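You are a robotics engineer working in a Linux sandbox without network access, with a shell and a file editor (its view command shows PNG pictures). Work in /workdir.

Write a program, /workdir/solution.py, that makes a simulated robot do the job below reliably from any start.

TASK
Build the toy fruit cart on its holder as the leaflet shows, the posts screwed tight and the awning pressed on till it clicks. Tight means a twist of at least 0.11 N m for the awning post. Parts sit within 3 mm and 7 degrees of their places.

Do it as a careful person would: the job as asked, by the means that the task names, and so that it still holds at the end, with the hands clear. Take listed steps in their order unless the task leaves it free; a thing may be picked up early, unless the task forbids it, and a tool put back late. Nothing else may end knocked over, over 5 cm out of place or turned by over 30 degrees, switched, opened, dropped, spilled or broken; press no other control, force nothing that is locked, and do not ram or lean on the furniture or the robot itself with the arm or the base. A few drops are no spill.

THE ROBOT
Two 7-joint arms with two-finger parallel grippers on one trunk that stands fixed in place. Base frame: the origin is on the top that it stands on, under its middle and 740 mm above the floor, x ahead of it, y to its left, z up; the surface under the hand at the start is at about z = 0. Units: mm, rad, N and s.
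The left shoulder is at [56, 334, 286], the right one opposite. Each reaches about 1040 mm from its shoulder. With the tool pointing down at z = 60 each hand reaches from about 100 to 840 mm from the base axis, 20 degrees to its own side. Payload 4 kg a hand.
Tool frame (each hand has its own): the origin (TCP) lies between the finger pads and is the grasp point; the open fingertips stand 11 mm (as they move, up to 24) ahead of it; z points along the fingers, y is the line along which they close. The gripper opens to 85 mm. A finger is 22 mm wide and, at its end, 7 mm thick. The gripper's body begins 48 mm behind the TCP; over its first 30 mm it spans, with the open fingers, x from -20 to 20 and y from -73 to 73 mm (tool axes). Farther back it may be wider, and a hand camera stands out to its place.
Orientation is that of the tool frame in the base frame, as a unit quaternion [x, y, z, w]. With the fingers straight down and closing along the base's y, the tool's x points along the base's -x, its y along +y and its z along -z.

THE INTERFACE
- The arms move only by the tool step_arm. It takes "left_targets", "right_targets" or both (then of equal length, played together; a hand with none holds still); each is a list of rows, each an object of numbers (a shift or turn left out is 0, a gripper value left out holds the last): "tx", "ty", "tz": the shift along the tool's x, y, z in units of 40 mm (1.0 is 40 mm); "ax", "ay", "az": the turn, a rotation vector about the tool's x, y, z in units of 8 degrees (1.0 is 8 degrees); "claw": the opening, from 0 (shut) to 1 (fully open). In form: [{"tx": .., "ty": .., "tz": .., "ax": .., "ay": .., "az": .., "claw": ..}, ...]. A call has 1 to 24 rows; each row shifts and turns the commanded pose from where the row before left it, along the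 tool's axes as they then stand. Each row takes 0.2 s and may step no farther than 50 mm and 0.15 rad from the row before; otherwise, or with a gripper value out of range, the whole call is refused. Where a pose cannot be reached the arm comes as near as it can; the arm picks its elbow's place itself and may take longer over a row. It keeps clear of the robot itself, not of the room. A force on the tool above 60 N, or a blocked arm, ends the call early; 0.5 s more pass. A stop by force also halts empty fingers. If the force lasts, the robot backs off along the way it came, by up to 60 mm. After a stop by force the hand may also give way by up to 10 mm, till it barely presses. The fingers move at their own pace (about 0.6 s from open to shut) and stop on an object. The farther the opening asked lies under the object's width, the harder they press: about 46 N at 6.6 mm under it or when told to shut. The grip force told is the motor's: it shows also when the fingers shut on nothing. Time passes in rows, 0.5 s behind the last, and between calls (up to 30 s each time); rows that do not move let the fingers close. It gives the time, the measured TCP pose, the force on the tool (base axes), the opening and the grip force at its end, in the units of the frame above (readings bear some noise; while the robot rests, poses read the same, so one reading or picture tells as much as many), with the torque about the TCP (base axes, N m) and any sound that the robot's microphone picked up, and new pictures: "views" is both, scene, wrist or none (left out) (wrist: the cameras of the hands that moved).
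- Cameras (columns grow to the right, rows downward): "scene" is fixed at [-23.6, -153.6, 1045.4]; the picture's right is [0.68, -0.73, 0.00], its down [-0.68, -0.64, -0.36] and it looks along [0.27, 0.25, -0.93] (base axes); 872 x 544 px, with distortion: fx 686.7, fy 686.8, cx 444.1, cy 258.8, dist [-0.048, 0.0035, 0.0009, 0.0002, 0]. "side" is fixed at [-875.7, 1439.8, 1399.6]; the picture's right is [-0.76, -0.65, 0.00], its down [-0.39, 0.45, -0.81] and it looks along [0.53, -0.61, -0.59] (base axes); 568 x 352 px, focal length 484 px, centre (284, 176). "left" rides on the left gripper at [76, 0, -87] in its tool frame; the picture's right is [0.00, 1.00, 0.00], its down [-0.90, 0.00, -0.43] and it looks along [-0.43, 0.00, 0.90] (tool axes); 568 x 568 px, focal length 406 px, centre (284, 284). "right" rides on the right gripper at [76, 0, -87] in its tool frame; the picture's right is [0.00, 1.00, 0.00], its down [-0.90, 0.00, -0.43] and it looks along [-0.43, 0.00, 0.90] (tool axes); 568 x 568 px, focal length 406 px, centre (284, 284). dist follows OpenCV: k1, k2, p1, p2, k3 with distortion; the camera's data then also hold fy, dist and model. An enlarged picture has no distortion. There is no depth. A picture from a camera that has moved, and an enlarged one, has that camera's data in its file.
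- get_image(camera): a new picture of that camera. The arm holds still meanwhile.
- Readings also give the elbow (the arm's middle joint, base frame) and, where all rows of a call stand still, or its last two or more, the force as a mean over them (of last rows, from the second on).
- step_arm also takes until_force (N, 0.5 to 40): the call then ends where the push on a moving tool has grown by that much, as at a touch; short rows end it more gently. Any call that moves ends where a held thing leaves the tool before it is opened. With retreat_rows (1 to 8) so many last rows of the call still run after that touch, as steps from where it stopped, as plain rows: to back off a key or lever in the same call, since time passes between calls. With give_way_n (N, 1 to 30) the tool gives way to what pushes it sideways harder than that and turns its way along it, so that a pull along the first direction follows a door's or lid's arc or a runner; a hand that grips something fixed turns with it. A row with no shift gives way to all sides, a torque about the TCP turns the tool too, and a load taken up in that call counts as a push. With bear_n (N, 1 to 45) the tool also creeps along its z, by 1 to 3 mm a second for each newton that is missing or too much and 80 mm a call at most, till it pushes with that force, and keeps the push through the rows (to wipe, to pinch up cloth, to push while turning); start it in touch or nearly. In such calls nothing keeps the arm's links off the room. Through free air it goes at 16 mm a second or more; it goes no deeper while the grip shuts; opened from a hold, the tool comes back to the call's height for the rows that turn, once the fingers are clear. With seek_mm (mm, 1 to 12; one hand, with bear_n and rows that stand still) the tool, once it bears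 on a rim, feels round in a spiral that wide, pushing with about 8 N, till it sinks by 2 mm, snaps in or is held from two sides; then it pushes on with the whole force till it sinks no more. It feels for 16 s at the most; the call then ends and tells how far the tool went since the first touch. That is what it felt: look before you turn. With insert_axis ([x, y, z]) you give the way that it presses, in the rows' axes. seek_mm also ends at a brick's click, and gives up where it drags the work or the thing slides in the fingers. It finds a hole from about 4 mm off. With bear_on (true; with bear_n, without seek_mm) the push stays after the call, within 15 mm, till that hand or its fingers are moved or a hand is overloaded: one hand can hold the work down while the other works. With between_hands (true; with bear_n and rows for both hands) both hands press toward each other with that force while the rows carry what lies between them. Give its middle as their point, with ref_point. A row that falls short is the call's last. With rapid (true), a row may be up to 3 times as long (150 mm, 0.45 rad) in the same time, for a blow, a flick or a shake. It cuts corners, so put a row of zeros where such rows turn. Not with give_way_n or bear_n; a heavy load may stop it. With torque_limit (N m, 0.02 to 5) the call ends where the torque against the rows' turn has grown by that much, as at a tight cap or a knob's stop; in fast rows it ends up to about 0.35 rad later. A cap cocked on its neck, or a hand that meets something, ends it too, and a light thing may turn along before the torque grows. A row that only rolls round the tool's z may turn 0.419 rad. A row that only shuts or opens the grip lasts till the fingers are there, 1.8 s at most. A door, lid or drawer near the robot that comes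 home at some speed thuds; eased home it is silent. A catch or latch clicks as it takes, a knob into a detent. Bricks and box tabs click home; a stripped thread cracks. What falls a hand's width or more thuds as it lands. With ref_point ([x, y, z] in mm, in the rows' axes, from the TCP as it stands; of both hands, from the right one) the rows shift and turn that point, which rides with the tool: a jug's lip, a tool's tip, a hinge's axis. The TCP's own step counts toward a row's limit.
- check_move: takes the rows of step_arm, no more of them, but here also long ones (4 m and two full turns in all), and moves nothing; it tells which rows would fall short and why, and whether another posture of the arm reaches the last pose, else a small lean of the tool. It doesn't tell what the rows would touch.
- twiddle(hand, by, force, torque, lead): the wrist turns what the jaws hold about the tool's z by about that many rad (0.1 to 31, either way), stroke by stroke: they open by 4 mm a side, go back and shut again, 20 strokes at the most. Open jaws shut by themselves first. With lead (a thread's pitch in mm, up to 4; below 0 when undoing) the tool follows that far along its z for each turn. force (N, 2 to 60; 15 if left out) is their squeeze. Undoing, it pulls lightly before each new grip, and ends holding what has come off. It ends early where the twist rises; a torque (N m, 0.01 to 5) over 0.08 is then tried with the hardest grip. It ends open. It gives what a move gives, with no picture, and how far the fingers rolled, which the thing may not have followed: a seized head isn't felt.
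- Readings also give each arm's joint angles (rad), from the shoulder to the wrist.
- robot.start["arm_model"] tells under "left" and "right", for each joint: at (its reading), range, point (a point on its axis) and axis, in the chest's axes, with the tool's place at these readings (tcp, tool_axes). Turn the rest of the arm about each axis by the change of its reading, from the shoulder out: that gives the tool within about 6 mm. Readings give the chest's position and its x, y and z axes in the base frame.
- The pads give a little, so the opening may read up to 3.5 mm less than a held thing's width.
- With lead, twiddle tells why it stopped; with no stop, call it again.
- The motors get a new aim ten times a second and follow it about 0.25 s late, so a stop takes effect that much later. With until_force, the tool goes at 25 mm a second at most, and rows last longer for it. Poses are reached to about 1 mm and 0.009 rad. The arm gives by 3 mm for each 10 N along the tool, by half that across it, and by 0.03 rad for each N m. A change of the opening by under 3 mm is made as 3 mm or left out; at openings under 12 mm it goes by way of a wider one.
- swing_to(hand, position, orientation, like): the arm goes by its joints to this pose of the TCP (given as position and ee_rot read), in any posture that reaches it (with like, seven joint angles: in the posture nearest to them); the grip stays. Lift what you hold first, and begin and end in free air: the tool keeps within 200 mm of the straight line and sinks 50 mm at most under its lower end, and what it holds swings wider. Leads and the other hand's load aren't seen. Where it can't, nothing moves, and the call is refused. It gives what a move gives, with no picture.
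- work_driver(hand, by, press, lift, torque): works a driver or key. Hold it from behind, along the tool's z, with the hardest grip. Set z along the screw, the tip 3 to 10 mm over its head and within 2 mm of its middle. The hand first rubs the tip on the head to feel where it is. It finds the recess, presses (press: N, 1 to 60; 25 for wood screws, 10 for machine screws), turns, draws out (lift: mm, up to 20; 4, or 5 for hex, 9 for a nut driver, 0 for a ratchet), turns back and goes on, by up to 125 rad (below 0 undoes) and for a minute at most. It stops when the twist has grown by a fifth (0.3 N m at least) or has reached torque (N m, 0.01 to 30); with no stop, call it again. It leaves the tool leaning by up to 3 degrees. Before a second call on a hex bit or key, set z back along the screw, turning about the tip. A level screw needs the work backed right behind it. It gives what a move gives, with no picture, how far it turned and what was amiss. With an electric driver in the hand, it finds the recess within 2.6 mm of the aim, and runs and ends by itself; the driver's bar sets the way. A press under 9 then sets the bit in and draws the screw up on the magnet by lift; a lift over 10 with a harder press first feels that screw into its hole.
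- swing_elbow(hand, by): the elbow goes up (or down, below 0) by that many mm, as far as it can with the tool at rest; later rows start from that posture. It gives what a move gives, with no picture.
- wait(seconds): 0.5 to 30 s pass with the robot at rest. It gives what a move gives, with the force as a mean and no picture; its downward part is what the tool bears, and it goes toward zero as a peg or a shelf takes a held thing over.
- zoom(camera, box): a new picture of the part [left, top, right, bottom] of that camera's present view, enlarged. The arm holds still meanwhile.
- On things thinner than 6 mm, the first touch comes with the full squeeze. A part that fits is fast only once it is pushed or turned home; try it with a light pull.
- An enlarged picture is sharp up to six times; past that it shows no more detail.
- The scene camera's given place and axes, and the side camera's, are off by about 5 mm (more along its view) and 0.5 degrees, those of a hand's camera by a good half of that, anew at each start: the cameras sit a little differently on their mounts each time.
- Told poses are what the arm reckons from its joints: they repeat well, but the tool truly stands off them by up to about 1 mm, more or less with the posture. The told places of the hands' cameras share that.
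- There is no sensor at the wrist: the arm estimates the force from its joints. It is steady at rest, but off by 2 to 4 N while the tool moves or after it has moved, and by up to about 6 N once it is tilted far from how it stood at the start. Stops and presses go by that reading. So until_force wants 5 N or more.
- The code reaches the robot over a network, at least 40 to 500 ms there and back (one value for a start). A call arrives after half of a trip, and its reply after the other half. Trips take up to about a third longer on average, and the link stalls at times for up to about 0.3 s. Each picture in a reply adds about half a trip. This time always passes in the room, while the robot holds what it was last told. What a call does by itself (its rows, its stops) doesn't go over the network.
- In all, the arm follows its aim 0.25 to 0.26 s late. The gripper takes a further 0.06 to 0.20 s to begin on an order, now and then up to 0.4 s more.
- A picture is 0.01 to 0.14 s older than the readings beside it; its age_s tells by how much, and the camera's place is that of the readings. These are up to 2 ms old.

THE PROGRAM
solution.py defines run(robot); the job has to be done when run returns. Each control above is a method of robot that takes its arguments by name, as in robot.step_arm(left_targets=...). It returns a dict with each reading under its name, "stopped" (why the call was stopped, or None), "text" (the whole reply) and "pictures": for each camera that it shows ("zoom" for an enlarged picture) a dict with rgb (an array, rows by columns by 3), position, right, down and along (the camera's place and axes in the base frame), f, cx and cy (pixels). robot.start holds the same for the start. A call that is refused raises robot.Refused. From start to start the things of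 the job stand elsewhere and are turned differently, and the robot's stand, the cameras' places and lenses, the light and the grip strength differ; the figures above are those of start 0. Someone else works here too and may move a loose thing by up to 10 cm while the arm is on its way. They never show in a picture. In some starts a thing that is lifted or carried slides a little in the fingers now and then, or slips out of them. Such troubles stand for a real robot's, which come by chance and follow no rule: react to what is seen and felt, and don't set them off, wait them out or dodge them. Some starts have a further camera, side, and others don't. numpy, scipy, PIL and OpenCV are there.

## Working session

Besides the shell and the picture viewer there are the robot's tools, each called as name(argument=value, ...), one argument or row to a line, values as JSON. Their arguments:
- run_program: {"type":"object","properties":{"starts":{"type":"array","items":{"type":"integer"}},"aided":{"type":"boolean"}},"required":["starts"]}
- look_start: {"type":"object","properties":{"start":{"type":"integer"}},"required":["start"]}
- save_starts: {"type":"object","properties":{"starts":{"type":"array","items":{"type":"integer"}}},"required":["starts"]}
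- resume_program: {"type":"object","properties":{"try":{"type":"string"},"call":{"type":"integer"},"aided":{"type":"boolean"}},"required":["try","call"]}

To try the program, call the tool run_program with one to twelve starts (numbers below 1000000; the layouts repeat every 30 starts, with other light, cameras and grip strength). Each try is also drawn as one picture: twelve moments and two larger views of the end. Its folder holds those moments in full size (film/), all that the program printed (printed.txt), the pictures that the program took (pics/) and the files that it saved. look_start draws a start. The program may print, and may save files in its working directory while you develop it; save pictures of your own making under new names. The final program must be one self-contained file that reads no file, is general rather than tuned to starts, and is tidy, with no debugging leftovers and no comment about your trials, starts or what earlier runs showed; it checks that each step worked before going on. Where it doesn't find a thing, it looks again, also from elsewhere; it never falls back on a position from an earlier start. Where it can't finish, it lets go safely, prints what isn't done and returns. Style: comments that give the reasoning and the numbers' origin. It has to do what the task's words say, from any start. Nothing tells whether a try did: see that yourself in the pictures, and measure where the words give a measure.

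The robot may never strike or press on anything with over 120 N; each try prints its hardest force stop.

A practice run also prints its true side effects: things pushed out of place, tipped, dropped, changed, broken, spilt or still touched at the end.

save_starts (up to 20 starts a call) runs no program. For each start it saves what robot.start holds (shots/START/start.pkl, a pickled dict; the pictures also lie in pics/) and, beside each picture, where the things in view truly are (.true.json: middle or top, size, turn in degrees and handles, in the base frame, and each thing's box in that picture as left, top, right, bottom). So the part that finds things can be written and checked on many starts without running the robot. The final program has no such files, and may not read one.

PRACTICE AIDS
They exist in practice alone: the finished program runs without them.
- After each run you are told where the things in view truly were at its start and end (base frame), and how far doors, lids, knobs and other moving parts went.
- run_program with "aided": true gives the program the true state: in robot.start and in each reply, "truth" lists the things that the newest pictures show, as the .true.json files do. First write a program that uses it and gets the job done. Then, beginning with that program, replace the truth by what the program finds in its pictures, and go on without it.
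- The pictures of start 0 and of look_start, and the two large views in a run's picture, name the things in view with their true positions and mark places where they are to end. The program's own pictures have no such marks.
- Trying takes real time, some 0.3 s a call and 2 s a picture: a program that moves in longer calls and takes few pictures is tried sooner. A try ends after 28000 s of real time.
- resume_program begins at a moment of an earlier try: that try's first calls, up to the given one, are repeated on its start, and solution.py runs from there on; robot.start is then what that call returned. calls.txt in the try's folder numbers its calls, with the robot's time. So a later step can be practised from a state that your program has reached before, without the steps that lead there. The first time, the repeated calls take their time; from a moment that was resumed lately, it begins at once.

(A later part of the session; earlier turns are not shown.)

```bash
cd /workdir && cat build.py zdev.py st.sh lg.sh t1.py && python3 build.py && wc -l solution.py
```

```text
import sys,glob
src='\n\n\n'.join(open(p).read().strip('\n') for p in sorted(glob.glob('/workdir/src/*.py')))+'\n'
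if sys.argv[1:]!=['final']:
    src+='\n\n'+open('/workdir/zdev.py').read().replace('#EXPERIMENT','\n'.join(open(a).read() if a.endswith('.py') else a for a in sys.argv[1:]))
open('/workdir/solution.py','w').write(src)
# ======== development harness
import pickle as _pk, time as _time, traceback as _tb, os as _os
np.set_printoptions(precision=2, suppress=True, linewidth=200)
_LOG=[]; _REC=[]
def log(*a):
    _LOG.append(' '.join(str(x) for x in a))
    if SAVE:
        with open('log.txt','a') as f: f.write(_LOG[-1]+'\n')
def _fmt(T): return f"[{T[0,3]:.1f} {T[1,3]:.1f} {T[2,3]:.1f} y{heading(T):.1f} t{angle_between(T[:3,2],(0,0,np.sign(T[2,2]) or 1)):.1f}]"
class _Robot:
    def __init__(s,robot,replay=None):
        s.r=robot; s.replay=list(replay[1:]) if replay else []; s.start=replay[0][2] if replay else robot.start; s.Refused=robot.Refused
        _REC.append(('start',{},{**s.start,'pictures':{}})); s.t=_time.process_time()
    def __getattr__(s,name):
        def call(**k):
            cpu=_time.process_time()-s.t
            if s.replay:
                n,_,r=s.replay.pop(0)
                if n!=name: raise RuntimeError(f'replay mismatch at {len(_REC)}: {n} vs {name}')
            else: r=getattr(s.r,name)(**k)
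            _REC.append((name,k,{**r,'pictures':{c:{a:b for a,b in p.items() if a!='rgb'} for c,p in (r.get('pictures') or {}).items()}}))
            h='left' if 'left_targets' in k else 'right' if 'right_targets' in k else k.get('hand') or k.get('camera')
            o={a:b for a,b in k.items() if not a.endswith('targets') and a not in('hand','position','orientation','like') and b!='none'}
            txt=f"#{len(_REC)-1} {name} {h} n{len(k.get(str(h)+'_targets',[]))} {o or ''}"
            if f'{h}_position' in r:
                T=shift(*r[h+'_position']); T[:3,:3]=Rotation.from_quat(r[h+'_ee_rot']).as_matrix()
                extra=[l for l in r['text'].split('\n') if l.strip() and not l.startswith(('left_','right_','chest','clock','truth','head pan','left joints','right joints'))]
                txt+=f" t={r['clock']:.0f} {_fmt(T@inv(DOWN))} w{r[h+'_gripper_width']} F{np.array(r[h+'_contact_force'])} M{np.array(r[h+'_ft_torque'])} {(r['stopped'] or '').split(';')[0].replace('the force on the tool changed by as much as was asked','TOUCH')} {' | '.join(e for e in extra if not r['stopped'] or r['stopped'][:40] not in e)[:400]}"
            log(txt+(f' cpu{cpu:.0f}' if cpu>1.5 else ''))
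            s.t=_time.process_time()
            return r
        return call
_measure=measure; _FITS=[]
def measure(shape,pose,views,others,sigma,reaches,axes=None):
    f=_measure(shape,pose,views,others,sigma,reaches,axes)
    import sys
    who=sys._getframe(1).f_code.co_name
    if who not in('look_for','calibrate') and not(who=='<listcomp>' and sys._getframe(2).f_code.co_name=='calibrate'):
        n=[k for k,v in SHAPES.items() if v is shape]; A=shift(*carry(pose,shape.middle)) if axes is None else axes
        log(f"   {who} {n[0] if n else 'guide'} {_fmt(f.pose)} d{untwist(inv(A)@f.pose@inv(pose)@A)} share {f.share:.2f} score {f.score:.2f} fit{len(_FITS)}")
        _FITS.append(None if SAVE else (shape,f.pose,views,others) if KEEP is None or len(_FITS) in KEEP else None)
    return f
def _wrap(cls,name):
    f=getattr(cls,name)
    def g(self,*a,**k):
        d=[x.name+(_fmt(x.pose) if isinstance(x,Thing) else '') if hasattr(x,'name') else f'{x.arm.name} lean{x.lean} flip{x.flip} {x.grip[:3]} o{x.opening}' if isinstance(x,Hold) else x if isinstance(x,int) else '' for x in a]
        log(f"== {name}",*d)
        try: return f(self,*a,**k)
        except Trouble as e:
            if not getattr(e,'told',0): log('!! TROUBLE',e); e.told=1
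            if 'cannot be found' in str(e): raise RuntimeError('dev stop')
            raise
    setattr(cls,name,g)
_stock=World.take_stock
def _take_stock(self,views):
    m=_stock(self,views); log('stock',self.low,self.high,' '.join(t.name+_fmt(t.pose) for t in self.things),'missing',m); return m
World.take_stock=_take_stock
_run=run; _print=print
def print(*a): log('PRINT',*a); (not QUIET) and _print(*a)
QUIET=True; KEEP=None; REPLAY=None; SAVE=True; SNAP=None; _SNAPS={}
def _snap(job):
    w=job.world
    return dict(things=[(t.name,t.pose.copy(),{k:v for k,v in t.__dict__.items() if k not in('name','pose','shape','failures')}) for t in w.things],low=w.low,high=w.high,cart=job.cart.copy(),arm=job.arm and job.arm.name,corr=[a.correction for a in job.arms],aims=[a.aim for a in job.arms])
def _restore(job,d):
    w=job.world
    for n,p,e in d['things']: t=Thing(n,p); t.__dict__.update(e); w.things.append(t)
    w.fence(d['low'],d['high']); job.cart=d['cart']
    for a,c in zip(job.arms,d['corr']):
        a.correction=c
        if a.name==d['arm']: job.arm=a
_fit=Job.fit
def _fit2(self,step,*a):
    _SNAPS[len(_REC)-1+(SNAP[1] if SNAP else 0)]=dict(_snap(self),step=step); return _fit(self,step,*a)
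Job.fit=_fit2
#EXPERIMENT
for _n in ('take','move_aside','set_down','aim','insert','screw','press','fit','find_again','find_near','wriggle','calibrate','put_down_x','inspect','stand_back'):
    if hasattr(Job,_n): _wrap(Job,_n)
def run(robot):
    replay=None
    if REPLAY:
        import sys; sys.path.insert(0,'/workdir'); import recs; replay=recs.rec(*REPLAY)
    try:
        if SNAP:
            d=_pk.load(open(f'/workdir/runs/{SNAP[0]}/snaps.pkl','rb'))[SNAP[1]]
            pass
            job=Job(_Robot(robot,replay)); _restore(job,d)
            job.work(); job.stand_back()
        else: _run(_Robot(robot,replay))
    except Exception as e:
        log(repr(e) if isinstance(e,Trouble) else _tb.format_exc()); _print('EXC',repr(e))
    finally:
        if SAVE:
            open('log.txt','w').write('\n'.join(_LOG)+'\n'); _pk.dump(_REC,open('rec.pkl','wb')); _pk.dump(_SNAPS,open('snaps.pkl','wb'))
#!/bin/bash
# short status of runs: st.sh 026
for d in runs/$1_*; do echo "--- $d calls $(grep -c '^#' $d/log.txt) $(grep -o '== move_aside [a-z]*' $d/log.txt | cut -c15- | tr '\n' ' ')"
awk '/^#/{n=$1} /^== insert/{k=$3;c=0;f=1;next} /^#/&&f&&/until_force/{c++} /^==|sits_right/{if(f&&c>2)print "   pecks",k,c;f=0} /TROUBLE|PRINT (Sto|The)|Traceback|Error|^== find_again|heard/{if(/heard/){h=$0;sub(/.*heard/,"heard",h);b=$0;sub(/.*bear_n.: /,"",b);print "  ",n,h,(/bear_n/?b+0:"")}else print "  ",n,substr($0,1,110)}' $d/log.txt | head -${2:-14}; done
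#!/bin/bash
# lg.sh run from-call [to-call]
awk -v a="$2" -v b="${3:-99999}" '/^#/{n=substr($1,2)+0} n>=a && n<=b' runs/$1/log.txt | sed 's/step_arm //; s/{.views.: .wrist.}/V/; s/stopped in row/row/; s/until_force/uf/; s/ (left hand)//; s/ (right hand)//' | if [ -z "$M" ]; then sed 's/ M\[[^]]*\]//'; else cat; fi | cut -c1-${W:-170}
from refit import *
(sh,p,V,o),(_,p2,V2,_)=get('026_start6',106,[27,23])
ims=[]
for f in tumbled(sh,V,o,carry(p,sh.middle)): print(f.pose[:3,3],heading(f.pose),tilt(f.pose),f.share,f.score)
f=max(tumbled(sh,V,o,carry(p,sh.middle)),key=lambda f:f.score)
montage([crop(sh,f.pose,v,o,500) for v in V],'v/a.png',3,0.8,list('abc'))
1933 solution.py
```

run_program(
  starts=[0,1,3,8],
)

```text
start 0: the program ran to its end; ended at 643 s after 177 calls; force stops 0; side effects: none; picture: runs/027_start0/film.png
truly, at the start (base frame, mm): cart chassis middle [228.0, 403.0, 21.0], turned -174.0 degrees; wheel set middle [283.0, 280.0, 25.0], turned 54.0 degrees; wheel set middle [43.0, 156.0, 25.0], turned 93.0 degrees; pull handle middle [187.0, 94.0, 8.0], turned 107.0 degrees; cart deck middle [432.0, 80.0, 5.0], turned -96.0 degrees; purple fruit punnet middle [331.0, -336.0, 15.0], turned -38.0 degrees; orange fruit punnet middle [181.0, -25.0, 15.0], turned -55.0 degrees; green fruit punnet middle [92.0, -95.0, 15.0], turned -32.0 degrees; fruit sign middle [422.0, 265.0, 25.0], turned -101.0 degrees; awning post middle [508.0, -259.0, 55.0], turned -105.0 degrees; awning post middle [438.0, -332.0, 55.0], turned -93.0 degrees; striped awning middle [506.0, -148.0, 18.0], turned -10.0 degrees; sign rest middle [422.0, 265.0, 7.0], turned -101.0 degrees; leaflet middle [616.0, 213.0, 133.0], turned -91.0 degrees;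 wheel rest middle [425.0, 380.0, 15.0], turned -90.0 degrees
truly, at the end (base frame, mm): cart chassis middle [345.0, 80.0, 37.0], turned -90.0 degrees; wheel set middle [346.0, 130.0, 30.0], turned -89.0 degrees; wheel set middle [346.0, 30.0, 30.0], turned -90.0 degrees; pull handle middle [343.0, 193.0, 28.0], turned -88.0 degrees; cart deck middle [345.0, 80.0, 42.0], turned -90.0 degrees; purple fruit punnet middle [331.0, -336.0, 15.0], turned -38.0 degrees; orange fruit punnet middle [181.0, -25.0, 15.0], turned -55.0 degrees; green fruit punnet middle [92.0, -95.0, 15.0], turned -32.0 degrees; fruit sign middle [422.0, 265.0, 25.0], turned -101.0 degrees; awning post middle [424.0, 85.0, 10.0], turned 128.0 degrees; awning post middle [345.0, 160.0, 97.0], turned -168.0 degrees; striped awning middle [506.0, -148.0, 18.0], turned -10.0 degrees

start 1: the program ran to its end; ended at 955 s after 283 calls; force stops 0; side effects: none; picture: runs/027_start1/film.png
truly, at the start (base frame, mm): cart chassis middle [265.0, 375.0, 21.0], turned 103.0 degrees; wheel set middle [441.0, 437.0, 25.0], turned -47.0 degrees; wheel set middle [266.0, 188.0, 25.0], turned -133.0 degrees; pull handle middle [128.0, 39.0, 8.0], turned 121.0 degrees; cart deck middle [393.0, -38.0, 5.0], turned -93.0 degrees; purple fruit punnet middle [375.0, -198.0, 15.0], turned -16.0 degrees; orange fruit punnet middle [96.0, -175.0, 15.0], turned 95.0 degrees; green fruit punnet middle [216.0, -250.0, 15.0], turned -158.0 degrees; fruit sign middle [408.0, 110.0, 25.0], turned -107.0 degrees; awning post middle [281.0, -389.0, 55.0], turned -97.0 degrees; awning post middle [241.0, -338.0, 55.0], turned -95.0 degrees; striped awning middle [507.0, -316.0, 18.0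], turned -14.0 degrees; leaflet middle [569.0, 120.0, 133.0], turned -90.0 degrees; sign rest middle [408.0, 110.0, 7.0], turned -107.0 degrees; wheel rest middle [375.0, 280.0, 15.0], turned -90.0 degrees; taped carton middle [600.0, 470.0, 55.0], turned -88.0 degrees
truly, at the end (base frame, mm): cart chassis middle [295.0, -20.0, 37.0], turned -90.0 degrees; wheel set middle [296.0, -70.0, 30.0], turned -91.0 degrees; wheel set middle [296.0, 30.0, 30.0], turned 89.0 degrees; pull handle middle [296.0, 93.0, 28.0], turned -92.0 degrees; cart deck middle [295.0, -20.0, 42.0], turned 90.0 degrees; purple fruit punnet middle [296.0, 24.0, 57.0], turned 90.0 degrees; orange fruit punnet middle [295.0, -20.0, 57.0], turned 90.0 degrees; green fruit punnet middle [296.0, -65.0, 57.0], turned -90.0 degrees; fruit sign middle [295.0, -20.0, 170.0], turned 90.0 degrees; awning post middle [295.0, -100.0, 97.0], turned -70.0 degrees; awning post middle [295.0, 60.0, 97.0], turned 55.0 degrees; striped awning middle [295.0, -20.0, 145.0], turned 90.0 degrees

start 3: the program ran to its end; ended at 1322 s after 578 calls; force stops 0; side effects: none; picture: runs/027_start3/film.png
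truly, at the start (base frame, mm): cart chassis middle [307.0, 241.0, 21.0], turned -88.0 degrees; wheel set middle [459.0, 248.0, 26.0], turned -93.0 degrees; wheel set middle [420.0, 373.0, 25.0], turned 105.0 degrees; pull handle middle [243.0, 54.0, 8.0], turned 83.0 degrees; cart deck middle [459.0, -172.0, 5.0], turned -87.0 degrees; purple fruit punnet middle [316.0, -492.0, 15.0], turned 80.0 degrees; orange fruit punnet middle [183.0, -236.0, 15.0], turned -147.0 degrees; green fruit punnet middle [263.0, -373.0, 15.0], turned 12.0 degrees; fruit sign middle [382.0, 153.0, 25.0], turned -83.0 degrees; awning post middle [360.0, -329.0, 55.0], turned -70.0 degrees; awning post middle [433.0, -448.0, 55.0], turned -103.0 degrees; striped awning middle [597.0, -377.0, 18.0], turned -13.0 degrees; leaflet middle [618.0, 38.0, 133.0], turned -91.0 degrees; sign rest middle [382.0, 153.0, 7.0], turned -83.0 degrees; wheel rest middle [458.0, 213.0, 15.0], turned -93.0 degrees; taped carton middle [650.0, 420.0, 55.0], turned -88.0 degrees
truly, at the end (base frame, mm): cart chassis middle [345.0, -70.0, 37.0], turned -90.0 degrees; wheel set middle [346.0, -120.0, 30.0], turned -89.0 degrees; wheel set middle [346.0, -20.0, 30.0], turned -89.0 degrees; pull handle middle [344.0, 43.0, 28.0], turned -90.0 degrees; cart deck middle [346.0, -70.0, 42.0], turned -90.0 degrees; purple fruit punnet middle [345.0, -27.0, 57.0], turned 90.0 degrees; orange fruit punnet middle [346.0, -71.0, 57.0], turned 90.0 degrees; green fruit punnet middle [346.0, -115.0, 57.0], turned -90.0 degrees; fruit sign middle [240.0, -60.0, 21.0], turned 179.0 degrees; awning post middle [346.0, -150.0, 97.0], turned -160.0 degrees; awning post middle [345.0, 10.0, 97.0], turned -7.0 degrees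; striped awning middle [345.0, -70.0, 145.0], turned 90.0 degrees

start 8: the program ran to its end; ended at 657 s after 199 calls; force stops 0; side effects: none; picture: runs/027_start8/film.png
truly, at the start (base frame, mm): cart chassis middle [264.0, 219.0, 21.0], turned 89.0 degrees; wheel set middle [243.0, 468.0, 25.0], turned -9.0 degrees; wheel set middle [74.0, 185.0, 25.0], turned 2.0 degrees; pull handle middle [123.0, -57.0, 8.0], turned 52.0 degrees; cart deck middle [404.0, -2.0, 5.0], turned -95.0 degrees; purple fruit punnet middle [363.0, -197.0, 15.0], turned 69.0 degrees; orange fruit punnet middle [114.0, 39.0, 15.0], turned 74.0 degrees; green fruit punnet middle [72.0, -153.0, 15.0], turned -68.0 degrees; fruit sign middle [368.0, 159.0, 25.0], turned -67.0 degrees; awning post middle [432.0, -248.0, 55.0], turned -106.0 degrees; awning post middle [309.0, -431.0, 55.0], turned -93.0 degrees; striped awning middle [532.0, -271.0, 18.0], turned -103.0 degrees; leaflet middle [566.0, 113.0, 133.0], turned -88.0 degrees; wheel rest middle [375.0, 280.0, 15.0], turned -90.0 degrees; sign rest middle [368.0, 159.0, 7.0], turned -67.0 degrees; taped carton middle [600.0, 470.0, 55.0], turned -88.0 degrees
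truly, at the end (base frame, mm): cart chassis middle [295.0, -20.0, 37.0], turned -89.0 degrees; wheel set middle [296.0, -70.0, 30.0], turned 91.0 degrees; wheel set middle [294.0, 30.0, 30.0], turned -88.0 degrees; pull handle middle [291.0, 93.0, 28.0], turned -87.0 degrees; cart deck middle [296.0, -21.0, 42.0], turned -89.0 degrees; purple fruit punnet middle [363.0, -197.0, 15.0], turned 69.0 degrees; orange fruit punnet middle [114.0, 39.0, 15.0], turned 74.0 degrees; green fruit punnet middle [72.0, -153.0, 15.0], turned -68.0 degrees; fruit sign middle [368.0, 159.0, 25.0], turned -67.0 degrees; awning post middle [294.0, 60.0, 97.0], turned -125.0 degrees; awning post middle [364.0, -40.0, 10.0], turned 53.0 degrees; striped awning middle [532.0, -271.0, 18.0], turned -103.0 degrees
```

```bash
cd /workdir && ./st.sh 027 30
```

```text
--- runs/027_start0 calls 177 post post post 
   #69 == find_again wheels[47.9 158.4 24.9 y93.1 t0.0]
   #134 !! TROUBLE the post slipped out of the fingers
   #134 == find_again post[381.1 157.9 68.8 y-89.7 t0.7]
   #166 !! TROUBLE there is no way to take the post
   #166 == find_again post[441.3 93.6 8.3 y32.8 t60.0]
   #170 !! TROUBLE there is no way to take the post
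   #170 == find_again post[470.3 111.8 12.1 y-149.9 t87.9]
   #174 !! TROUBLE there is no way to take the post
   #174 PRINT Stopped, as too much went wrong. Not fitted: post, purple, orange, green, awning, sign
--- runs/027_start1 calls 283 
   #181 == find_again purple[373.7 -195.2 -0.0 y164.4 t0.0]
   pecks purple 3
   #258 heard: snap 30
   #281 PRINT The cart is built.
--- runs/027_start3 calls 578 green awning 
   #83 !! TROUBLE the wheels cannot be fitted as it is held
   #298 heard: snap 30
   pecks sign 10
   pecks sign 10
   pecks sign 10
   #388 !! TROUBLE the sign does not go in
   pecks sign 10
   pecks sign 10
   pecks sign 10
   pecks sign 10
   #479 !! TROUBLE the sign does not go in
   pecks sign 10
   pecks sign 10
   pecks sign 10
   pecks sign 10
   #569 !! TROUBLE the sign does not go in
   #569 PRINT Stopped, as too much went wrong. Not fitted: sign
   pecks sign 10
--- runs/027_start8 calls 199 chassis post post post 
   #141 !! TROUBLE the post slipped out of the fingers
   #141 == find_again post[427.0 -142.4 70.1 y-41.4 t0.3]
   #156 heard: thud 
   #156 !! TROUBLE the post slipped out of the fingers
   #156 == find_again post[376.4 -13.9 129.2 y75.1 t0.5]
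   #190 == find_again post[394.9 -66.0 10.7 y-46.4 t71.2]
   #193 !! TROUBLE there is no way to take the post
   #193 == find_again post[402.2 -77.1 12.4 y135.8 t88.0]
   #197 !! TROUBLE there is no way to take the post
   #197 PRINT Stopped, as too much went wrong. Not fitted: post, purple, orange, green, awning, sign
```

```bash
cd /workdir && ./lg.sh 027_start0 122 177 | head -120
```

```text
#122 right n4 V t=362 [345.5 68.7 84.8 y-89.7 t0.7] w57.6 F[ 0.4 -0.2 -0.5]  
   swung deck [345.0 78.7 64.3 y90.4 t0.6] d[-0.12  0.01  0.2  -0.08  0.12 -0.08] share 0.96 score 0.40 fit46
#123 right n2  t=363 [345.6 68.6 80.8 y-89.7 t0.7] w57.6 F[ 0.   0.3 -0.1]  
== insert deck  
#124 right n13 {'uf': 6} t=367 [346.1 69.0 58.6 y-89.8 t0.3] w57.6 F[-0.2 -0.5 -1.7] row 13: TOUCH 
#125 get_image right n0 {'camera': 'right'}
   swung deck [345.5 79.3 38.3 y90.3 t0.4] d[ 0.29 -0.21 -0.27  0.1  -0.14 -0.04] share 0.57 score 0.30 fit47
   swung deck [345.9 79.2 37.2 y90.0 t5.7] d[-0.63  0.07 -0.02 -0.05  6.25  0.3 ] share 0.14 score 0.16 fit48
   swung deck [345.9 74.8 34.0 y90.4 t20.2] d[-2.37  0.19  1.04 -0.01  4.75 -0.03] share 0.04 score 0.12 fit49
   swung deck [345.8 72.2 33.3 y90.6 t40.0] d[ 0.  0.  0. -0. -0. -0.] share 0.00 score 0.00 fit50
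   swung deck [345.8 69.0 32.8 y90.8 t55.0] d[ 0. -0.  0. -0. -0. -0.] share 0.00 score 0.00 fit51
   swung deck [345.8 65.8 33.2 y91.3 t70.0] d[ 0. -0.  0. -0. -0. -0.] share 0.00 score 0.00 fit52
   swung deck [345.6 80.0 37.2 y90.4 t4.4] d[ 2.18 -0.11  1.78 -0.04 -7.61 -0.19] share 0.23 score 0.17 fit53
   swung deck [345.8 80.6 36.4 y90.5 t16.4] d[ 1.95  0.03  4.94 -0.15 -8.61 -0.26] share 0.21 score 0.11 fit54
   swung deck [345.8 78.5 41.9 y90.3 t33.8] d[-1.33  0.02  3.11 -0.21 -6.26 -0.06] share 0.03 score 0.07 fit55
   swung deck [345.8 76.1 45.2 y89.8 t55.2] d[-4.49  0.    4.24 -0.01  0.12  0.03] share 0.13 score 0.10 fit56
   swung deck [345.9 85.9 53.2 y88.4 t80.2] d[ 5.81  0.07  0.96  0.08 10.19  0.  ] share 0.25 score 0.14 fit57
#126 right n1  t=370 [345.2 68.5 58.5 y-89.8 t0.3] w61.5 F[-0.2 -0.9 -0.7]  
#127 right n2  t=371 [345.2 69.0 66.2 y-89.8 t0.2] w61.5 F[ 0.1  0.4 -0.9]  
#128 right n4 V t=373 [345.4 69.2 98.1 y-89.8 t0.2] w61.5 F[ 0.   0.6 -0.9]  
   sits_right deck [344.9 78.5 38.1 y90.4 t0.1] d[-0.04 -0.09  0.57 -0.   -0.64  0.02] share 0.64 score 0.33 fit58
== fit 5
== take post[506.3 -257.7 0.0 y-11.4 t0.0] right lean0 flip0 ((0, 0, 72), 0, 16) o30
#129 right n16 V t=377 [507.2 -257.8 157.3 y-11.4 t0.3] w30.4 F[1.3 0.  1.8]  
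   sight post [508.1 -260.3 0.5 y-8.6 t0.1] d[ 1.88 -2.58  0.49  0.03  0.08  2.85] share 1.00 score 0.46 fit59
#130 right n1  t=378 [508.8 -261.0 144.9 y-11.4 t0.1] w30.4 F[0.2 0.2 0.5]  
#131 right n13 {'uf': 10} t=382 [508.4 -261.0 97.0 y-11.4 t0.2] w30.4 F[-0.5 -0.1  0.4]  
#132 right n1  t=383 [508.4 -261.0 97.3 y-11.4 t0.3] w16.0 F[-0.5 -0.1  0.5]  
#133 right n5  t=385 [507.9 -260.8 115.3 y-11.4 t0.2] w16.0 F[-0.4 -1.  -0.1]  
== aim post right lean0 flip0 ((0, 0, 72), 0, 16) o30
#134 right n21 V t=390 [382.2 158.5 165.6 y-89.7 t1.0] w0.0 F[-0.5  0.9 -1.8] row 18: the held thing left the tool 
!! TROUBLE the post slipped out of the fingers
PRINT Trouble: the post slipped out of the fingers
== find_again post[381.1 157.9 68.8 y-89.7 t0.7]
== find_near post[381.1 157.9 68.8 y-89.7 t0.7] 
#135 right n24  t=395 [403.8 113.6 230.0 y119.1 t0.1] w84.8 F[0.3 0.5 0.2]  
#136 right n3 V t=397 [405.0 111.1 230.1 y111.8 t0.2] w84.8 F[ 1.1  1.2 -0.6]  
#137 right n19 V t=402 [400.8 187.7 230.3 y-123.5 t0.3] w84.8 F[ 2.2 -0.1 -0.5]  
#138 right n19 V t=406 [330.1 161.4 230.2 y1.6 t0.1] w84.8 F[ 0.4 -1.1  0.3]  
   tumbled post [441.3 93.6 8.3 y-1.0 t60.0] d[-3.   -2.15  2.27  1.49 -1.07 -0.63] share 0.67 score 0.30 fit60
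   tumbled post [365.4 44.6 60.5 y-1.0 t60.0] d[ 0.27 -0.03  0.03  1.53 -1.   -0.59] share 0.49 score 0.25 fit61
   tumbled post [365.4 44.6 60.5 y179.0 t60.0] d[ 0.27 -0.03  0.03  1.53 -1.   -0.59] share 0.49 score 0.25 fit62
   tumbled post [441.3 93.6 8.3 y179.0 t60.0] d[-3.   -2.15  2.27  1.49 -1.07 -0.63] share 0.67 score 0.30 fit63
   tumbled post [441.3 93.6 8.3 y113.3 t60.0] d[-3.   -2.15  2.27  1.49 -1.07 -0.63] share 0.67 score 0.30 fit64
== inspect
#139 right n24  t=414 [404.7 83.7 230.3 y-172.5 t0.7] w84.8 F[-0.6 -0.2 -1.1]   cpu2
#140 right n7 V t=416 [406.9 79.0 135.5 y-179.9 t0.8] w84.8 F[-0.2 -0.7  0.3]  
#141 right n24  t=422 [298.6 80.1 140.7 y-21.0 t0.3] w84.8 F[ 0.9 -0.9 -0.2]  
#142 right n7 V t=424 [284.4 78.5 136.6 y0.2 t0.7] w84.8 F[-0.4 -0.4 -0.3]  
   see_cart guide [344.0 78.1 17.0 y-89.7 t0.1] d[-0.65 -0.4   0.99 -0.02 -0.07 -0.1 ] share 0.66 score 0.29 fit65
   sits_right deck [344.0 78.1 38.0 y90.3 t0.1] d[-0.03 -0.02  0.03 -0.01  0.    0.02] share 0.81 score 0.31 fit66
== fit 5
== take post[440.7 -335.3 -0.0 y-16.5 t0.0] right lean0 flip0 ((0, 0, 72), 0, 16) o30
#143 right n19 V t=430 [441.1 -334.8 159.3 y-16.3 t0.0] w30.4 F[ 2.2 -0.6 -1.4]  
   sight post [437.5 -333.3 0.5 y-19.6 t0.1] d[-3.18  2.08  0.46 -0.04  0.07 -3.09] share 1.00 score 0.48 fit67
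#144 right n1  t=432 [438.0 -332.9 145.3 y-16.3 t0.1] w30.4 F[-0.6  0.3 -0.5]  
#145 right n13 {'uf': 10} t=435 [438.3 -332.6 96.3 y-16.7 t0.3] w30.4 F[ 0.8 -1.  -0.2]  
#146 right n1  t=436 [438.2 -332.8 96.5 y-16.7 t0.3] w16.0 F[ 0.9 -0.7  0.2]  
#147 right n5  t=438 [437.5 -333.3 114.2 y-16.7 t0.3] w16.0 F[-0.6  0.  -1.4]  
== aim post right lean0 flip0 ((0, 0, 72), 0, 16) o30
#148 right n24 V t=444 [379.7 157.6 174.2 y-89.7 t0.2] w15.6 F[1.8 0.2 0.5]  
   swung post [380.0 156.9 79.1 y-89.6 t0.3] d[-0.82  0.24 -0.95 -0.06 -0.23  0.03] share 0.94 score 0.38 fit68
   see_cart guide [344.1 77.8 16.8 y-89.9 t0.6] d[ 0.29 -0.28  0.82 -0.27  0.52 -0.13] share 0.66 score 0.30 fit69
#149 right n3  t=446 [345.1 159.4 172.8 y-90.2 t0.7] w15.6 F[ 0.8 -0.9  0.2]  
#150 right n4 V t=447 [345.6 158.6 159.4 y-90.2 t0.9] w15.6 F[-0.9  0.1 -1.5]  
   swung post [343.8 158.0 63.9 y-90.1 t0.8] d[ 0.15 -0.48  0.38  0.11 -0.15  0.03] share 0.91 score 0.33 fit70
#151 right n2  t=449 [345.5 159.0 155.5 y-90.2 t0.9] w15.6 F[ 0.9 -0.7  0.1]  
== insert post  
#152 right n11 {'uf': 6} t=452 [345.3 159.2 143.0 y-90.1 t0.7] w15.6 F[-0.2  2.9  1.1] row 11: TOUCH 
#153 get_image right n0 {'camera': 'right'}
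   swung post [344.1 158.5 47.6 y-90.0 t0.5] d[-0.31  0.2  -0.06 -0.01 -0.08  0.03] share 0.78 score 0.30 fit71
== screw 
#154 right n1  t=454 [345.1 158.2 142.7 y-90.1 t0.4] w24.5 F[ 1.3 -0.1  1.6]  
#155 right n1  t=454 [344.2 157.8 142.7 y-90.1 t0.4] w24.5 F[ 1.3 -1.1  0.4]  
#156 twiddle right n0 {'by': 9, 'force': 15, 'lead': 1.25, 'torque': 0.2} t=489 [345.3 160.0 140.6 y114.1 t0.2] w24.5 F[ 1.   0.3 -0.1]  fingers rolled: 9.006 | strokes: 
#157 right n21  t=494 [344.0 158.3 140.9 y-90.0 t0.1] w24.5 F[ 2.  -0.1  0.4]  
#158 twiddle right n0 {'by': 9, 'force': 15, 'lead': 1.25, 'torque': 0.2} t=529 [346.3 159.8 138.8 y114.0 t0.2] w24.5 F[ 2.  -0.1  1.4]  fingers rolled: 9.006 | strokes: 
#159 right n21  t=534 [343.8 158.8 138.9 y-89.6 t0.3] w24.5 F[-0.4  1.1  0.1]  
#160 twiddle right n0 {'by': 9, 'force': 15, 'lead': 1.25, 'torque': 0.2} t=573 [346.6 159.6 138.0 y-150.7 t0.7] w24.5 F[-0.7  0.1 -0.9] the twist at the wrist rose to th
#161 right n9  t=576 [344.2 158.6 137.6 y-90.2 t0.3] w24.5 F[1.5 0.  1.2]  
#162 twiddle right n0 {'by': 9, 'force': 15, 'lead': 1.25, 'torque': 0.2} t=587 [346.0 158.4 137.5 y-101.4 t0.4] w24.5 F[-0.9 -0.5 -0.7] the twist at the wrist rose to th
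#163 right n2  t=589 [344.2 158.7 137.1 y-90.3 t0.2] w24.5 F[1.7 0.2 0.1]  
#164 right n1  t=590 [344.0 158.8 137.5 y-90.4 t0.2] w20.4 F[ 2.  -0.3  0.5]  
#165 right n2  t=591 [344.1 159.2 145.2 y-90.4 t0.3] w20.4 F[-0.8  0.2 -0.4]  
#166 right n6 V t=593 [343.6 158.2 206.5 y-90.4 t0.2] w20.4 F[ 0.7  1.2 -0.4]  
   sits_right post [344.3 158.6 42.0 y-90.5 t0.2] d[-0.31  0.65 -0.41  0.03 -0.5  -0.62] share 0.86 score 0.35 fit72
== fit 6
== move_aside post[441.3 93.6 8.3 y32.8 t60.0] post
!! TROUBLE there is no way to take the post
PRINT Trouble: there is no way to take the post
== find_again post[441.3 93.6 8.3 y32.8 t60.0]
== find_near post[441.3 93.6 8.3 y32.8 t60.0] 
#167 right n24  t=600 [416.0 26.1 230.4 y111.4 t0.3] w84.8 F[2.  0.1 0. ]  
#168 right n3 V t=601 [419.0 19.4 229.7 y104.4 t0.2] w84.8 F[0.2 0.3 0.2]  
#169 right n19 V t=606 [435.7 108.1 229.8 y-130.8 t0.3] w84.8 F[ 0.9  0.4 -0.5]  
#170 right n19 V t=611 [350.4 77.6 230.2 y-5.6 t0.2] w84.8 F[ 1.1  0.4 -0.2]  
   tumbled post [470.3 111.8 12.1 y117.6 t87.9] d[-4.85 -3.27  1.92 -5.61 -5.89  1.13] share 0.97 score 0.57 fit73
   tumbled post [378.8 58.6 7.3 y116.7 t86.9] d[-2.42 -1.87  2.09 -3.82 -6.03  1.18] share 0.60 score 0.34 fit74
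   tumbled post [378.8 58.6 7.3 y-63.3 t86.9] d[-2.42 -1.87  2.09 -3.82 -6.03  1.18] share 0.60 score 0.34 fit75
   tumbled post [470.3 111.8 12.1 y-62.4 t87.9] d[-4.85 -3.27  1.92 -5.61 -5.89  1.13] share 0.97 score 0.57 fit76
   tumbled post [470.3 111.8 12.1 y-58.1 t87.9] d[-4.85 -3.27  1.92 -5.61 -5.89  1.13] share 0.97 score 0.57 fit77
== inspect
== fit 6
== move_aside post[470.3 111.8 12.1 y-149.9 t87.9] post
!! TROUBLE there is no way to take the post
PRINT Trouble: there is no way to take the post
== find_again post[470.3 111.8 12.1 y-149.9 t87.9]
== find_near post[470.3 111.8 12.1 y-149.9 t87.9] 
#171 right n24  t=618 [414.9 49.7 230.0 y177.6 t0.1] w84.8 F[-0.5 -1.6  0.8]   cpu2
#172 right n12 V t=621 [440.3 35.1 230.3 y104.0 t0.1] w84.8 F[ 0.3 -0.5  0. ]  
#173 right n19 V t=626 [458.0 124.2 230.1 y-131.3 t0.1] w84.8 F[ 0.8 -0.8  0.2]  
#174 right n19 V t=631 [371.9 94.4 230.7 y-6.2 t0.1] w84.8 F[ 1.1  1.4 -0.1]  
   tumbled post [470.7 111.8 10.8 y118.4 t88.3] d[-3.59 -2.33  1.9   2.06 -0.2   1.42] share 0.97 score 0.53 fit78
   tumbled post [379.1 58.7 5.5 y115.8 t86.1] d[-1.23 -0.95  1.93  1.56 -3.04  1.35] share 0.61 score 0.32 fit79
   tumbled post [379.1 58.7 5.5 y-64.2 t86.1] d[-1.23 -0.95  1.93  1.56 -3.04  1.35] share 0.61 score 0.32 fit80
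   tumbled post [470.7 111.8 10.8 y-61.6 t88.3] d[-3.59 -2.33  1.9   2.06 -0.2   1.42] share 0.97 score 0.53 fit81
   tumbled post [470.7 111.8 10.8 y-58.3 t88.3] d[-3.59 -2.33  1.9   2.06 -0.2   1.42] share 0.97 score 0.53 fit82
== inspect
== fit 6
== move_aside post[470.7 111.8 10.8 y-149.9 t88.3] post
```

```bash
cd /workdir && ./lg.sh 027_start8 132 199 | grep -v '^   \(tumbled\|<listcomp>\)' | head -130
```

```text
#132 left n3 V t=340 [294.7 -34.1 97.5 y90.1 t8.1] w62.4 F[ 1.3  1.4 -1.5]  
   sits_right deck [295.0 -21.2 38.1 y89.8 t0.5] d[ 0.56 -0.63  0.64 -0.33 -0.61 -0.18] share 0.59 score 0.30 fit62
== fit 5
== take post[435.8 -248.9 0.0 y-16.1 t0.0] right lean0 flip0 ((0, 0, 72), 0, 16) o30
#133 left n18  t=345 [318.3 189.9 379.7 y135.1 t0.4] w62.4 F[ 0.7  1.3 -1. ]  
#134 swing_to left n0  t=348 [488.7 239.2 790.7 y168.3 t59.9] w62.4 F[-0.7  1.1 -3.5]  
#135 swing_to right n0  t=352 [319.6 -190.1 379.8 y-90.2 t0.3] w13.7 F[1.7 2.8 1.1]  
#136 right n20 V t=356 [434.9 -247.8 157.3 y-16.1 t0.3] w29.6 F[-1.2  1.3  2.6]  
   sight post [431.9 -246.9 0.7 y-15.5 t0.1] d[-3.87  1.9   0.67  0.06  0.03  0.59] share 0.99 score 0.42 fit63
#137 right n1  t=357 [431.5 -247.2 145.2 y-16.1 t0.5] w29.6 F[ 0.1 -0.8  2.3]  
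#138 right n13 {'uf': 10} t=360 [432.4 -247.4 97.4 y-16.1 t0.1] w29.6 F[0.  0.4 1.7]  
#139 right n1  t=361 [432.3 -247.5 97.2 y-16.2 t0.1] w15.6 F[0.  0.3 1.7]  
#140 right n5  t=363 [431.9 -247.3 115.6 y-16.1 t0.1] w15.6 F[ 0.5  2.6 -0.4]  
== aim post right lean0 flip0 ((0, 0, 72), 0, 16) o30
#141 right n18 V t=365 [427.3 -142.3 166.6 y-41.5 t0.3] w0.0 F[ 1.3 -1.5  0.3] row 7: the held thing left the tool 
!! TROUBLE the post slipped out of the fingers
PRINT Trouble: the post slipped out of the fingers
== find_again post[427.0 -142.4 70.1 y-41.4 t0.3]
== find_near post[427.0 -142.4 70.1 y-41.4 t0.3] 
#142 right n24  t=370 [427.1 -176.1 230.0 y162.2 t0.2] w84.6 F[-1.7  0.4 -0.9]  
#143 right n13 V t=374 [424.6 -193.5 229.8 y80.4 t0.2] w84.6 F[ 0.1  1.6 -0.1]  
#144 right n19 V t=378 [473.1 -119.1 230.3 y-153.2 t0.3] w84.6 F[0.2 1.9 0.5]  
#145 right n19 V t=382 [383.8 -113.6 230.2 y-26.1 t0.1] w84.6 F[-0.6  2.1  0.5]  
   find_near post [431.3 -195.9 0.6 y18.3 t0.2] d[-0.1  -0.02  0.63  0.14  0.17 -1.28] share 0.99 score 0.37 fit69
== inspect
#146 right n24  t=390 [357.2 -20.3 166.9 y179.8 t0.5] w84.6 F[-1.   2.1  2.5]   cpu2
#147 right n3 V t=391 [357.4 -20.2 136.5 y179.8 t0.5] w84.6 F[-1.6  1.7 -0.2]  
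#148 right n24  t=396 [246.9 -18.1 142.0 y-21.3 t0.4] w84.6 F[2.7 1.1 0.7]  
#149 right n7 V t=398 [232.9 -21.1 137.3 y0.1 t0.4] w84.6 F[-1.5 -0.5  1.3]  
   see_cart guide [294.3 -20.2 16.6 y-90.4 t0.1] d[-0.05  0.42  0.64  0.06 -0.1  -0.41] share 0.74 score 0.23 fit70
   sits_right deck [294.3 -20.2 37.8 y89.6 t0.2] d[ 0.02 -0.03  0.11 -0.01 -0.14 -0.02] share 0.82 score 0.26 fit71
== fit 5
== take post[308.8 -426.4 0.0 y-19.1 t0.0] right lean0 flip180 ((0, 0, 72), 0, 16) o30
#150 right n24  t=404 [341.8 -359.9 158.6 y-162.1 t0.2] w30.0 F[-0.7  3.1 -0.3]  
#151 right n7 V t=406 [309.3 -425.9 158.4 y161.0 t0.2] w30.4 F[-0.8  0.5  1.8]  
   sight post [308.0 -431.2 0.4 y-15.5 t0.1] d[-0.78 -4.77  0.4  -0.01  0.11  3.67] share 1.00 score 0.35 fit72
#152 right n1  t=407 [308.7 -431.5 145.9 y161.0 t0.2] w30.4 F[-0.1  1.3  2.8]  
#153 right n13 {'uf': 10} t=410 [307.8 -431.5 96.3 y161.0 t0.4] w30.0 F[-1.5  0.6  1. ]  
#154 right n1  t=412 [307.8 -431.5 96.3 y161.0 t0.4] w16.0 F[-1.5  0.5  1.3]  
#155 right n5  t=413 [308.3 -431.3 114.4 y161.0 t0.2] w16.0 F[-1.4  1.8 -0.1]  
== aim post right lean0 flip180 ((0, 0, 72), 0, 16) o30
#156 right n24  t=418 [376.3 -13.3 225.1 y-104.8 t0.7] w0.0 F[ 0.4  0.2 -0.2] row 22: the held thing left the tool heard: thud
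!! TROUBLE the post slipped out of the fingers
PRINT Trouble: the post slipped out of the fingers
== find_again post[376.4 -13.9 129.2 y75.1 t0.5]
== find_near post[376.4 -13.9 129.2 y75.1 t0.5] 
#157 right n24  t=424 [389.9 -63.3 230.4 y99.1 t0.3] w85.0 F[1.2 1.9 1. ]  
#158 right n1 V t=424 [390.0 -63.4 230.3 y99.2 t0.1] w85.0 F[1.2 1.9 1. ]  
#159 right n19 V t=429 [412.9 23.4 230.8 y-135.5 t0.2] w85.0 F[-1.4  1.7  1. ]  
#160 right n21 V t=434 [325.5 -0.8 229.3 y-8.7 t0.3] w85.0 F[0.6 2.1 0.5]  
== inspect
#161 right n24  t=441 [356.4 -21.1 229.7 y179.7 t0.0] w85.0 F[0.5 1.7 0.1]   cpu2
#162 right n5 V t=443 [355.8 -21.1 137.2 y179.7 t0.0] w85.0 F[-1.   2.   0.6]  
#163 right n24  t=448 [242.1 -18.3 141.1 y-15.1 t0.3] w85.0 F[2.4 1.4 1.2]  
#164 right n6 V t=450 [232.3 -19.1 136.1 y-0.3 t0.2] w85.0 F[-0.1  0.5 -0.2]  
   see_cart guide [293.8 -20.1 16.6 y-90.3 t0.2] d[-0.5  -0.01  0.64  0.09 -0.21  0.16] share 0.70 score 0.24 fit78
   sits_right deck [293.8 -20.2 37.8 y89.8 t0.4] d[ 0.05 -0.04  0.12  0.01 -0.15  0.01] share 0.83 score 0.26 fit79
== fit 5
== take post[431.3 -195.9 0.7 y-104.7 t0.2] right lean0 flip0 ((0, 0, 72), 0, 16) o30
#165 right n18 V t=455 [431.7 -196.5 158.2 y-104.5 t0.2] w30.8 F[-0.7  2.7  1.9]  
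   sight post [432.2 -196.1 0.5 y-105.2 t0.1] d[ 1.01 -0.16  0.48 -0.01  0.13 -0.49] share 0.97 score 0.38 fit80
#166 right n1  t=456 [432.7 -196.0 145.1 y-104.9 t0.3] w30.8 F[-0.1  1.3  3.2]  
#167 right n13 {'uf': 10} t=459 [432.2 -196.0 96.8 y-105.0 t0.2] w30.8 F[ 0.6 -1.9  1.5]  
#168 right n1  t=460 [432.1 -196.1 96.6 y-105.0 t0.2] w16.0 F[ 0.6 -1.9  1.7]  
#169 right n5  t=462 [432.1 -195.8 115.1 y-105.0 t0.2] w16.0 F[0.2 0.1 0.4]  
== aim post right lean0 flip0 ((0, 0, 72), 0, 16) o30
#170 right n16 V t=466 [329.2 60.1 173.7 y-90.5 t0.3] w15.6 F[0.2 1.1 2.5]  
   swung post [328.8 60.1 77.5 y-90.1 t0.5] d[-0.75 -0.71  0.04 -0.28  0.34 -0.14] share 0.90 score 0.35 fit81
   see_cart guide [293.8 -19.8 16.6 y-90.2 t0.1] d[ 0.    0.37  0.56 -0.13  0.04  0.01] share 0.64 score 0.28 fit82
#171 right n3  t=467 [295.2 61.0 173.1 y-90.6 t0.7] w15.6 F[ 1.8  2.8 -0.3]  
#172 right n4 V t=469 [295.0 61.4 160.0 y-90.6 t0.7] w15.6 F[1.3 0.8 1.1]  
   swung post [293.7 60.0 63.0 y-90.2 t0.3] d[-0.66 -0.04  0.88  0.11  0.24 -0.13] share 0.75 score 0.28 fit83
#173 right n1  t=470 [295.1 61.4 157.6 y-90.6 t0.7] w15.6 F[0.8 1.8 0. ]  
== insert post  
#174 right n11 {'uf': 6} t=472 [295.0 61.9 143.3 y-90.6 t0.6] w15.6 F[-1.   0.3  0.9] row 10: TOUCH 
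#175 get_image right n0 {'camera': 'right'}
   swung post [293.8 60.6 46.6 y-90.1 t0.2] d[ 0.22  0.   -0.29  0.02 -0.1  -0.04] share 0.60 score 0.24 fit84
   swung post [294.0 32.9 43.2 y-90.1 t14.6] d[-7.   -0.07  5.99 -0.35 -2.57 -0.05] share 0.35 score 0.12 fit85
   swung post [293.5 27.3 54.2 y-89.9 t25.0] d[-0. -0.  0. -0. -0.  0.] share 0.00 score 0.00 fit86
   swung post [293.3 14.6 63.6 y-89.6 t37.9] d[ 1.52 -0.23  0.05 -0.01  2.15 -0.11] share 0.00 score 0.12 fit87
   swung post [293.5 -3.3 79.3 y-89.0 t54.6] d[-0.18 -0.34  1.13 -0.06  0.45 -0.35] share 0.03 score 0.08 fit88
   swung post [292.5 -15.4 92.2 y-88.1 t67.2] d[-4.71 -0.25  3.67  0.25  2.79  0.28] share 0.02 score 0.05 fit89
   swung post [293.9 63.4 51.8 y-90.2 t4.9] d[-1.74  0.09 -5.21  0.08 -7.1  -0.01] share 0.36 score 0.15 fit90
   swung post [293.9 87.0 50.4 y-90.3 t24.6] d[-6.56  0.01  2.66  0.14 -0.37 -0.06] share 0.15 score 0.05 fit91
   swung post [293.3 103.9 59.4 y-90.7 t36.2] d[-2.33 -0.58  1.5   0.42 -3.84  0.01] share 0.11 score 0.06 fit92
   swung post [294.5 117.5 69.8 y-90.7 t48.0] d[ 0.   -0.42  1.93  0.05 -6.99  0.31] share 0.10 score 0.06 fit93
   swung post [295.0 135.5 94.1 y-89.6 t69.8] d[-0.02  0.4   2.9  -0.12 -0.16 -0.42] share 0.14 score 0.07 fit94
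== screw 
#176 right n1  t=474 [295.3 61.2 143.0 y-90.6 t0.7] w24.6 F[-1.3  0.9  0.1]  
#177 right n1  t=475 [294.0 60.8 143.1 y-90.6 t0.3] w24.6 F[-0.6  1.1 -0.8]  
#178 twiddle right n0 {'by': 9, 'force': 15, 'lead': 1.25, 'torque': 0.2} t=510 [293.3 60.0 141.1 y113.7 t0.1] w24.6 F[-0.4  0.2  0.7]  fingers rolled: 9.006 | strokes: 4
#179 right n21  t=515 [293.4 59.5 140.6 y-90.8 t0.1] w24.6 F[ 0.5 -0.1 -0.4]  
#180 twiddle right n0 {'by': 9, 'force': 15, 'lead': 1.25, 'torque': 0.2} t=550 [292.9 60.6 138.6 y113.4 t0.5] w24.6 F[-0.9  1.1 -0.5]  fingers rolled: 9.006 | strokes: 4
#181 right n21  t=555 [292.8 60.6 139.0 y-90.4 t0.3] w24.6 F[0.  0.5 0. ]  
#182 twiddle right n0 {'by': 9, 'force': 15, 'lead': 1.25, 'torque': 0.2} t=586 [294.9 59.7 138.7 y91.9 t0.8] w24.6 F[-1.2  0.6  0. ] the twist at the wrist rose to the t
#183 right n24  t=592 [292.6 61.5 138.5 y-90.8 t0.3] w24.6 F[ 0.  -0.4  0.2]  
#184 twiddle right n0 {'by': 9, 'force': 15, 'lead': 1.25, 'torque': 0.2} t=604 [294.4 61.6 138.3 y-103.1 t0.5] w24.6 F[ 0.6 -1.3  0.2] the twist at the wrist rose to the
#185 right n2  t=605 [294.5 60.7 138.5 y-90.4 t0.3] w24.6 F[-0.7  0.6  0.4]  
#186 right n1  t=606 [293.7 60.6 138.5 y-90.4 t0.3] w20.3 F[-1.   0.7  0.5]  
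#187 right n2  t=607 [293.8 60.4 146.2 y-90.4 t0.3] w20.3 F[-0.3  0.5 -1.3]  
#188 right n5 V t=608 [293.5 60.7 206.4 y-90.4 t0.3] w20.3 F[-3.2  1.9 -0.9]  
   sits_right post [292.9 60.1 40.1 y-90.5 t0.1] d[-1.36 -0.2  -2.24  0.07 -0.07 -0.22] share 0.83 score 0.32 fit95
== fit 6
== move_aside post[394.9 -66.0 10.7 y-46.4 t71.2] post
== take post[394.9 -66.0 10.7 y-46.4 t71.2] right lean-64 flip180 ((0, 0, 72), 30, 16) o30
#189 right n24  t=614 [346.7 -0.6 95.3 y146.2 t28.9] w30.4 F[0.2 2.1 0.1]  
#190 right n1 V t=615 [346.7 -0.7 95.5 y146.3 t28.8] w30.4 F[0.1 2.  0.1]  
   sight post [394.3 -67.7 12.2 y-48.5 t73.9] d[ 2.14  1.69 -0.83 -2.45 -1.24 -4.46] share 0.42 score 0.25 fit96
== find_again post[394.9 -66.0 10.7 y-46.4 t71.2]
== find_near post[394.9 -66.0 10.7 y-46.4 t71.2] 
#191 right n15 V t=619 [372.5 -78.1 230.6 y98.8 t0.3] w85.0 F[-0.9  2.3  0.2]  
#192 right n19 V t=623 [396.1 8.3 230.4 y-135.0 t0.4] w85.0 F[-2.9 -0.9  1.2]  
#193 right n19 V t=628 [309.2 -16.0 229.9 y-8.1 t0.1] w85.0 F[0.4 0.2 1.5]  
== fit 6
== move_aside post[402.2 -77.1 12.4 y135.8 t88.0] post
!! TROUBLE there is no way to take the post
PRINT Trouble: there is no way to take the post
== find_again post[402.2 -77.1 12.4 y135.8 t88.0]
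== find_near post[402.2 -77.1 12.4 y135.8 t88.0] 
#194 right n24  t=635 [358.4 -65.8 230.2 y172.2 t0.1] w85.0 F[ 0.4  1.1 -0.2]   cpu2
#195 right n12 V t=638 [375.6 -89.6 229.8 y97.2 t0.1] w85.0 F[-3.5  2.2 -1.1]  
#196 right n19 V t=642 [400.8 -3.4 230.0 y-136.1 t0.3] w85.0 F[-1.9 -2.1  1.1]  
#197 right n19 V t=647 [313.1 -24.6 230.4 y-9.8 t0.3] w85.0 F[0.3 1.  0.5]  
== inspect
== fit 6
== move_aside post[402.0 -77.0 12.3 y135.8 t87.7] post
!! TROUBLE there is no way to take the post
PRINT Trouble: there is no way to take the post
PRINT Stopped, as too much went wrong. Not fitted: post, purple, orange, green, awning, sign
== stand_back
```

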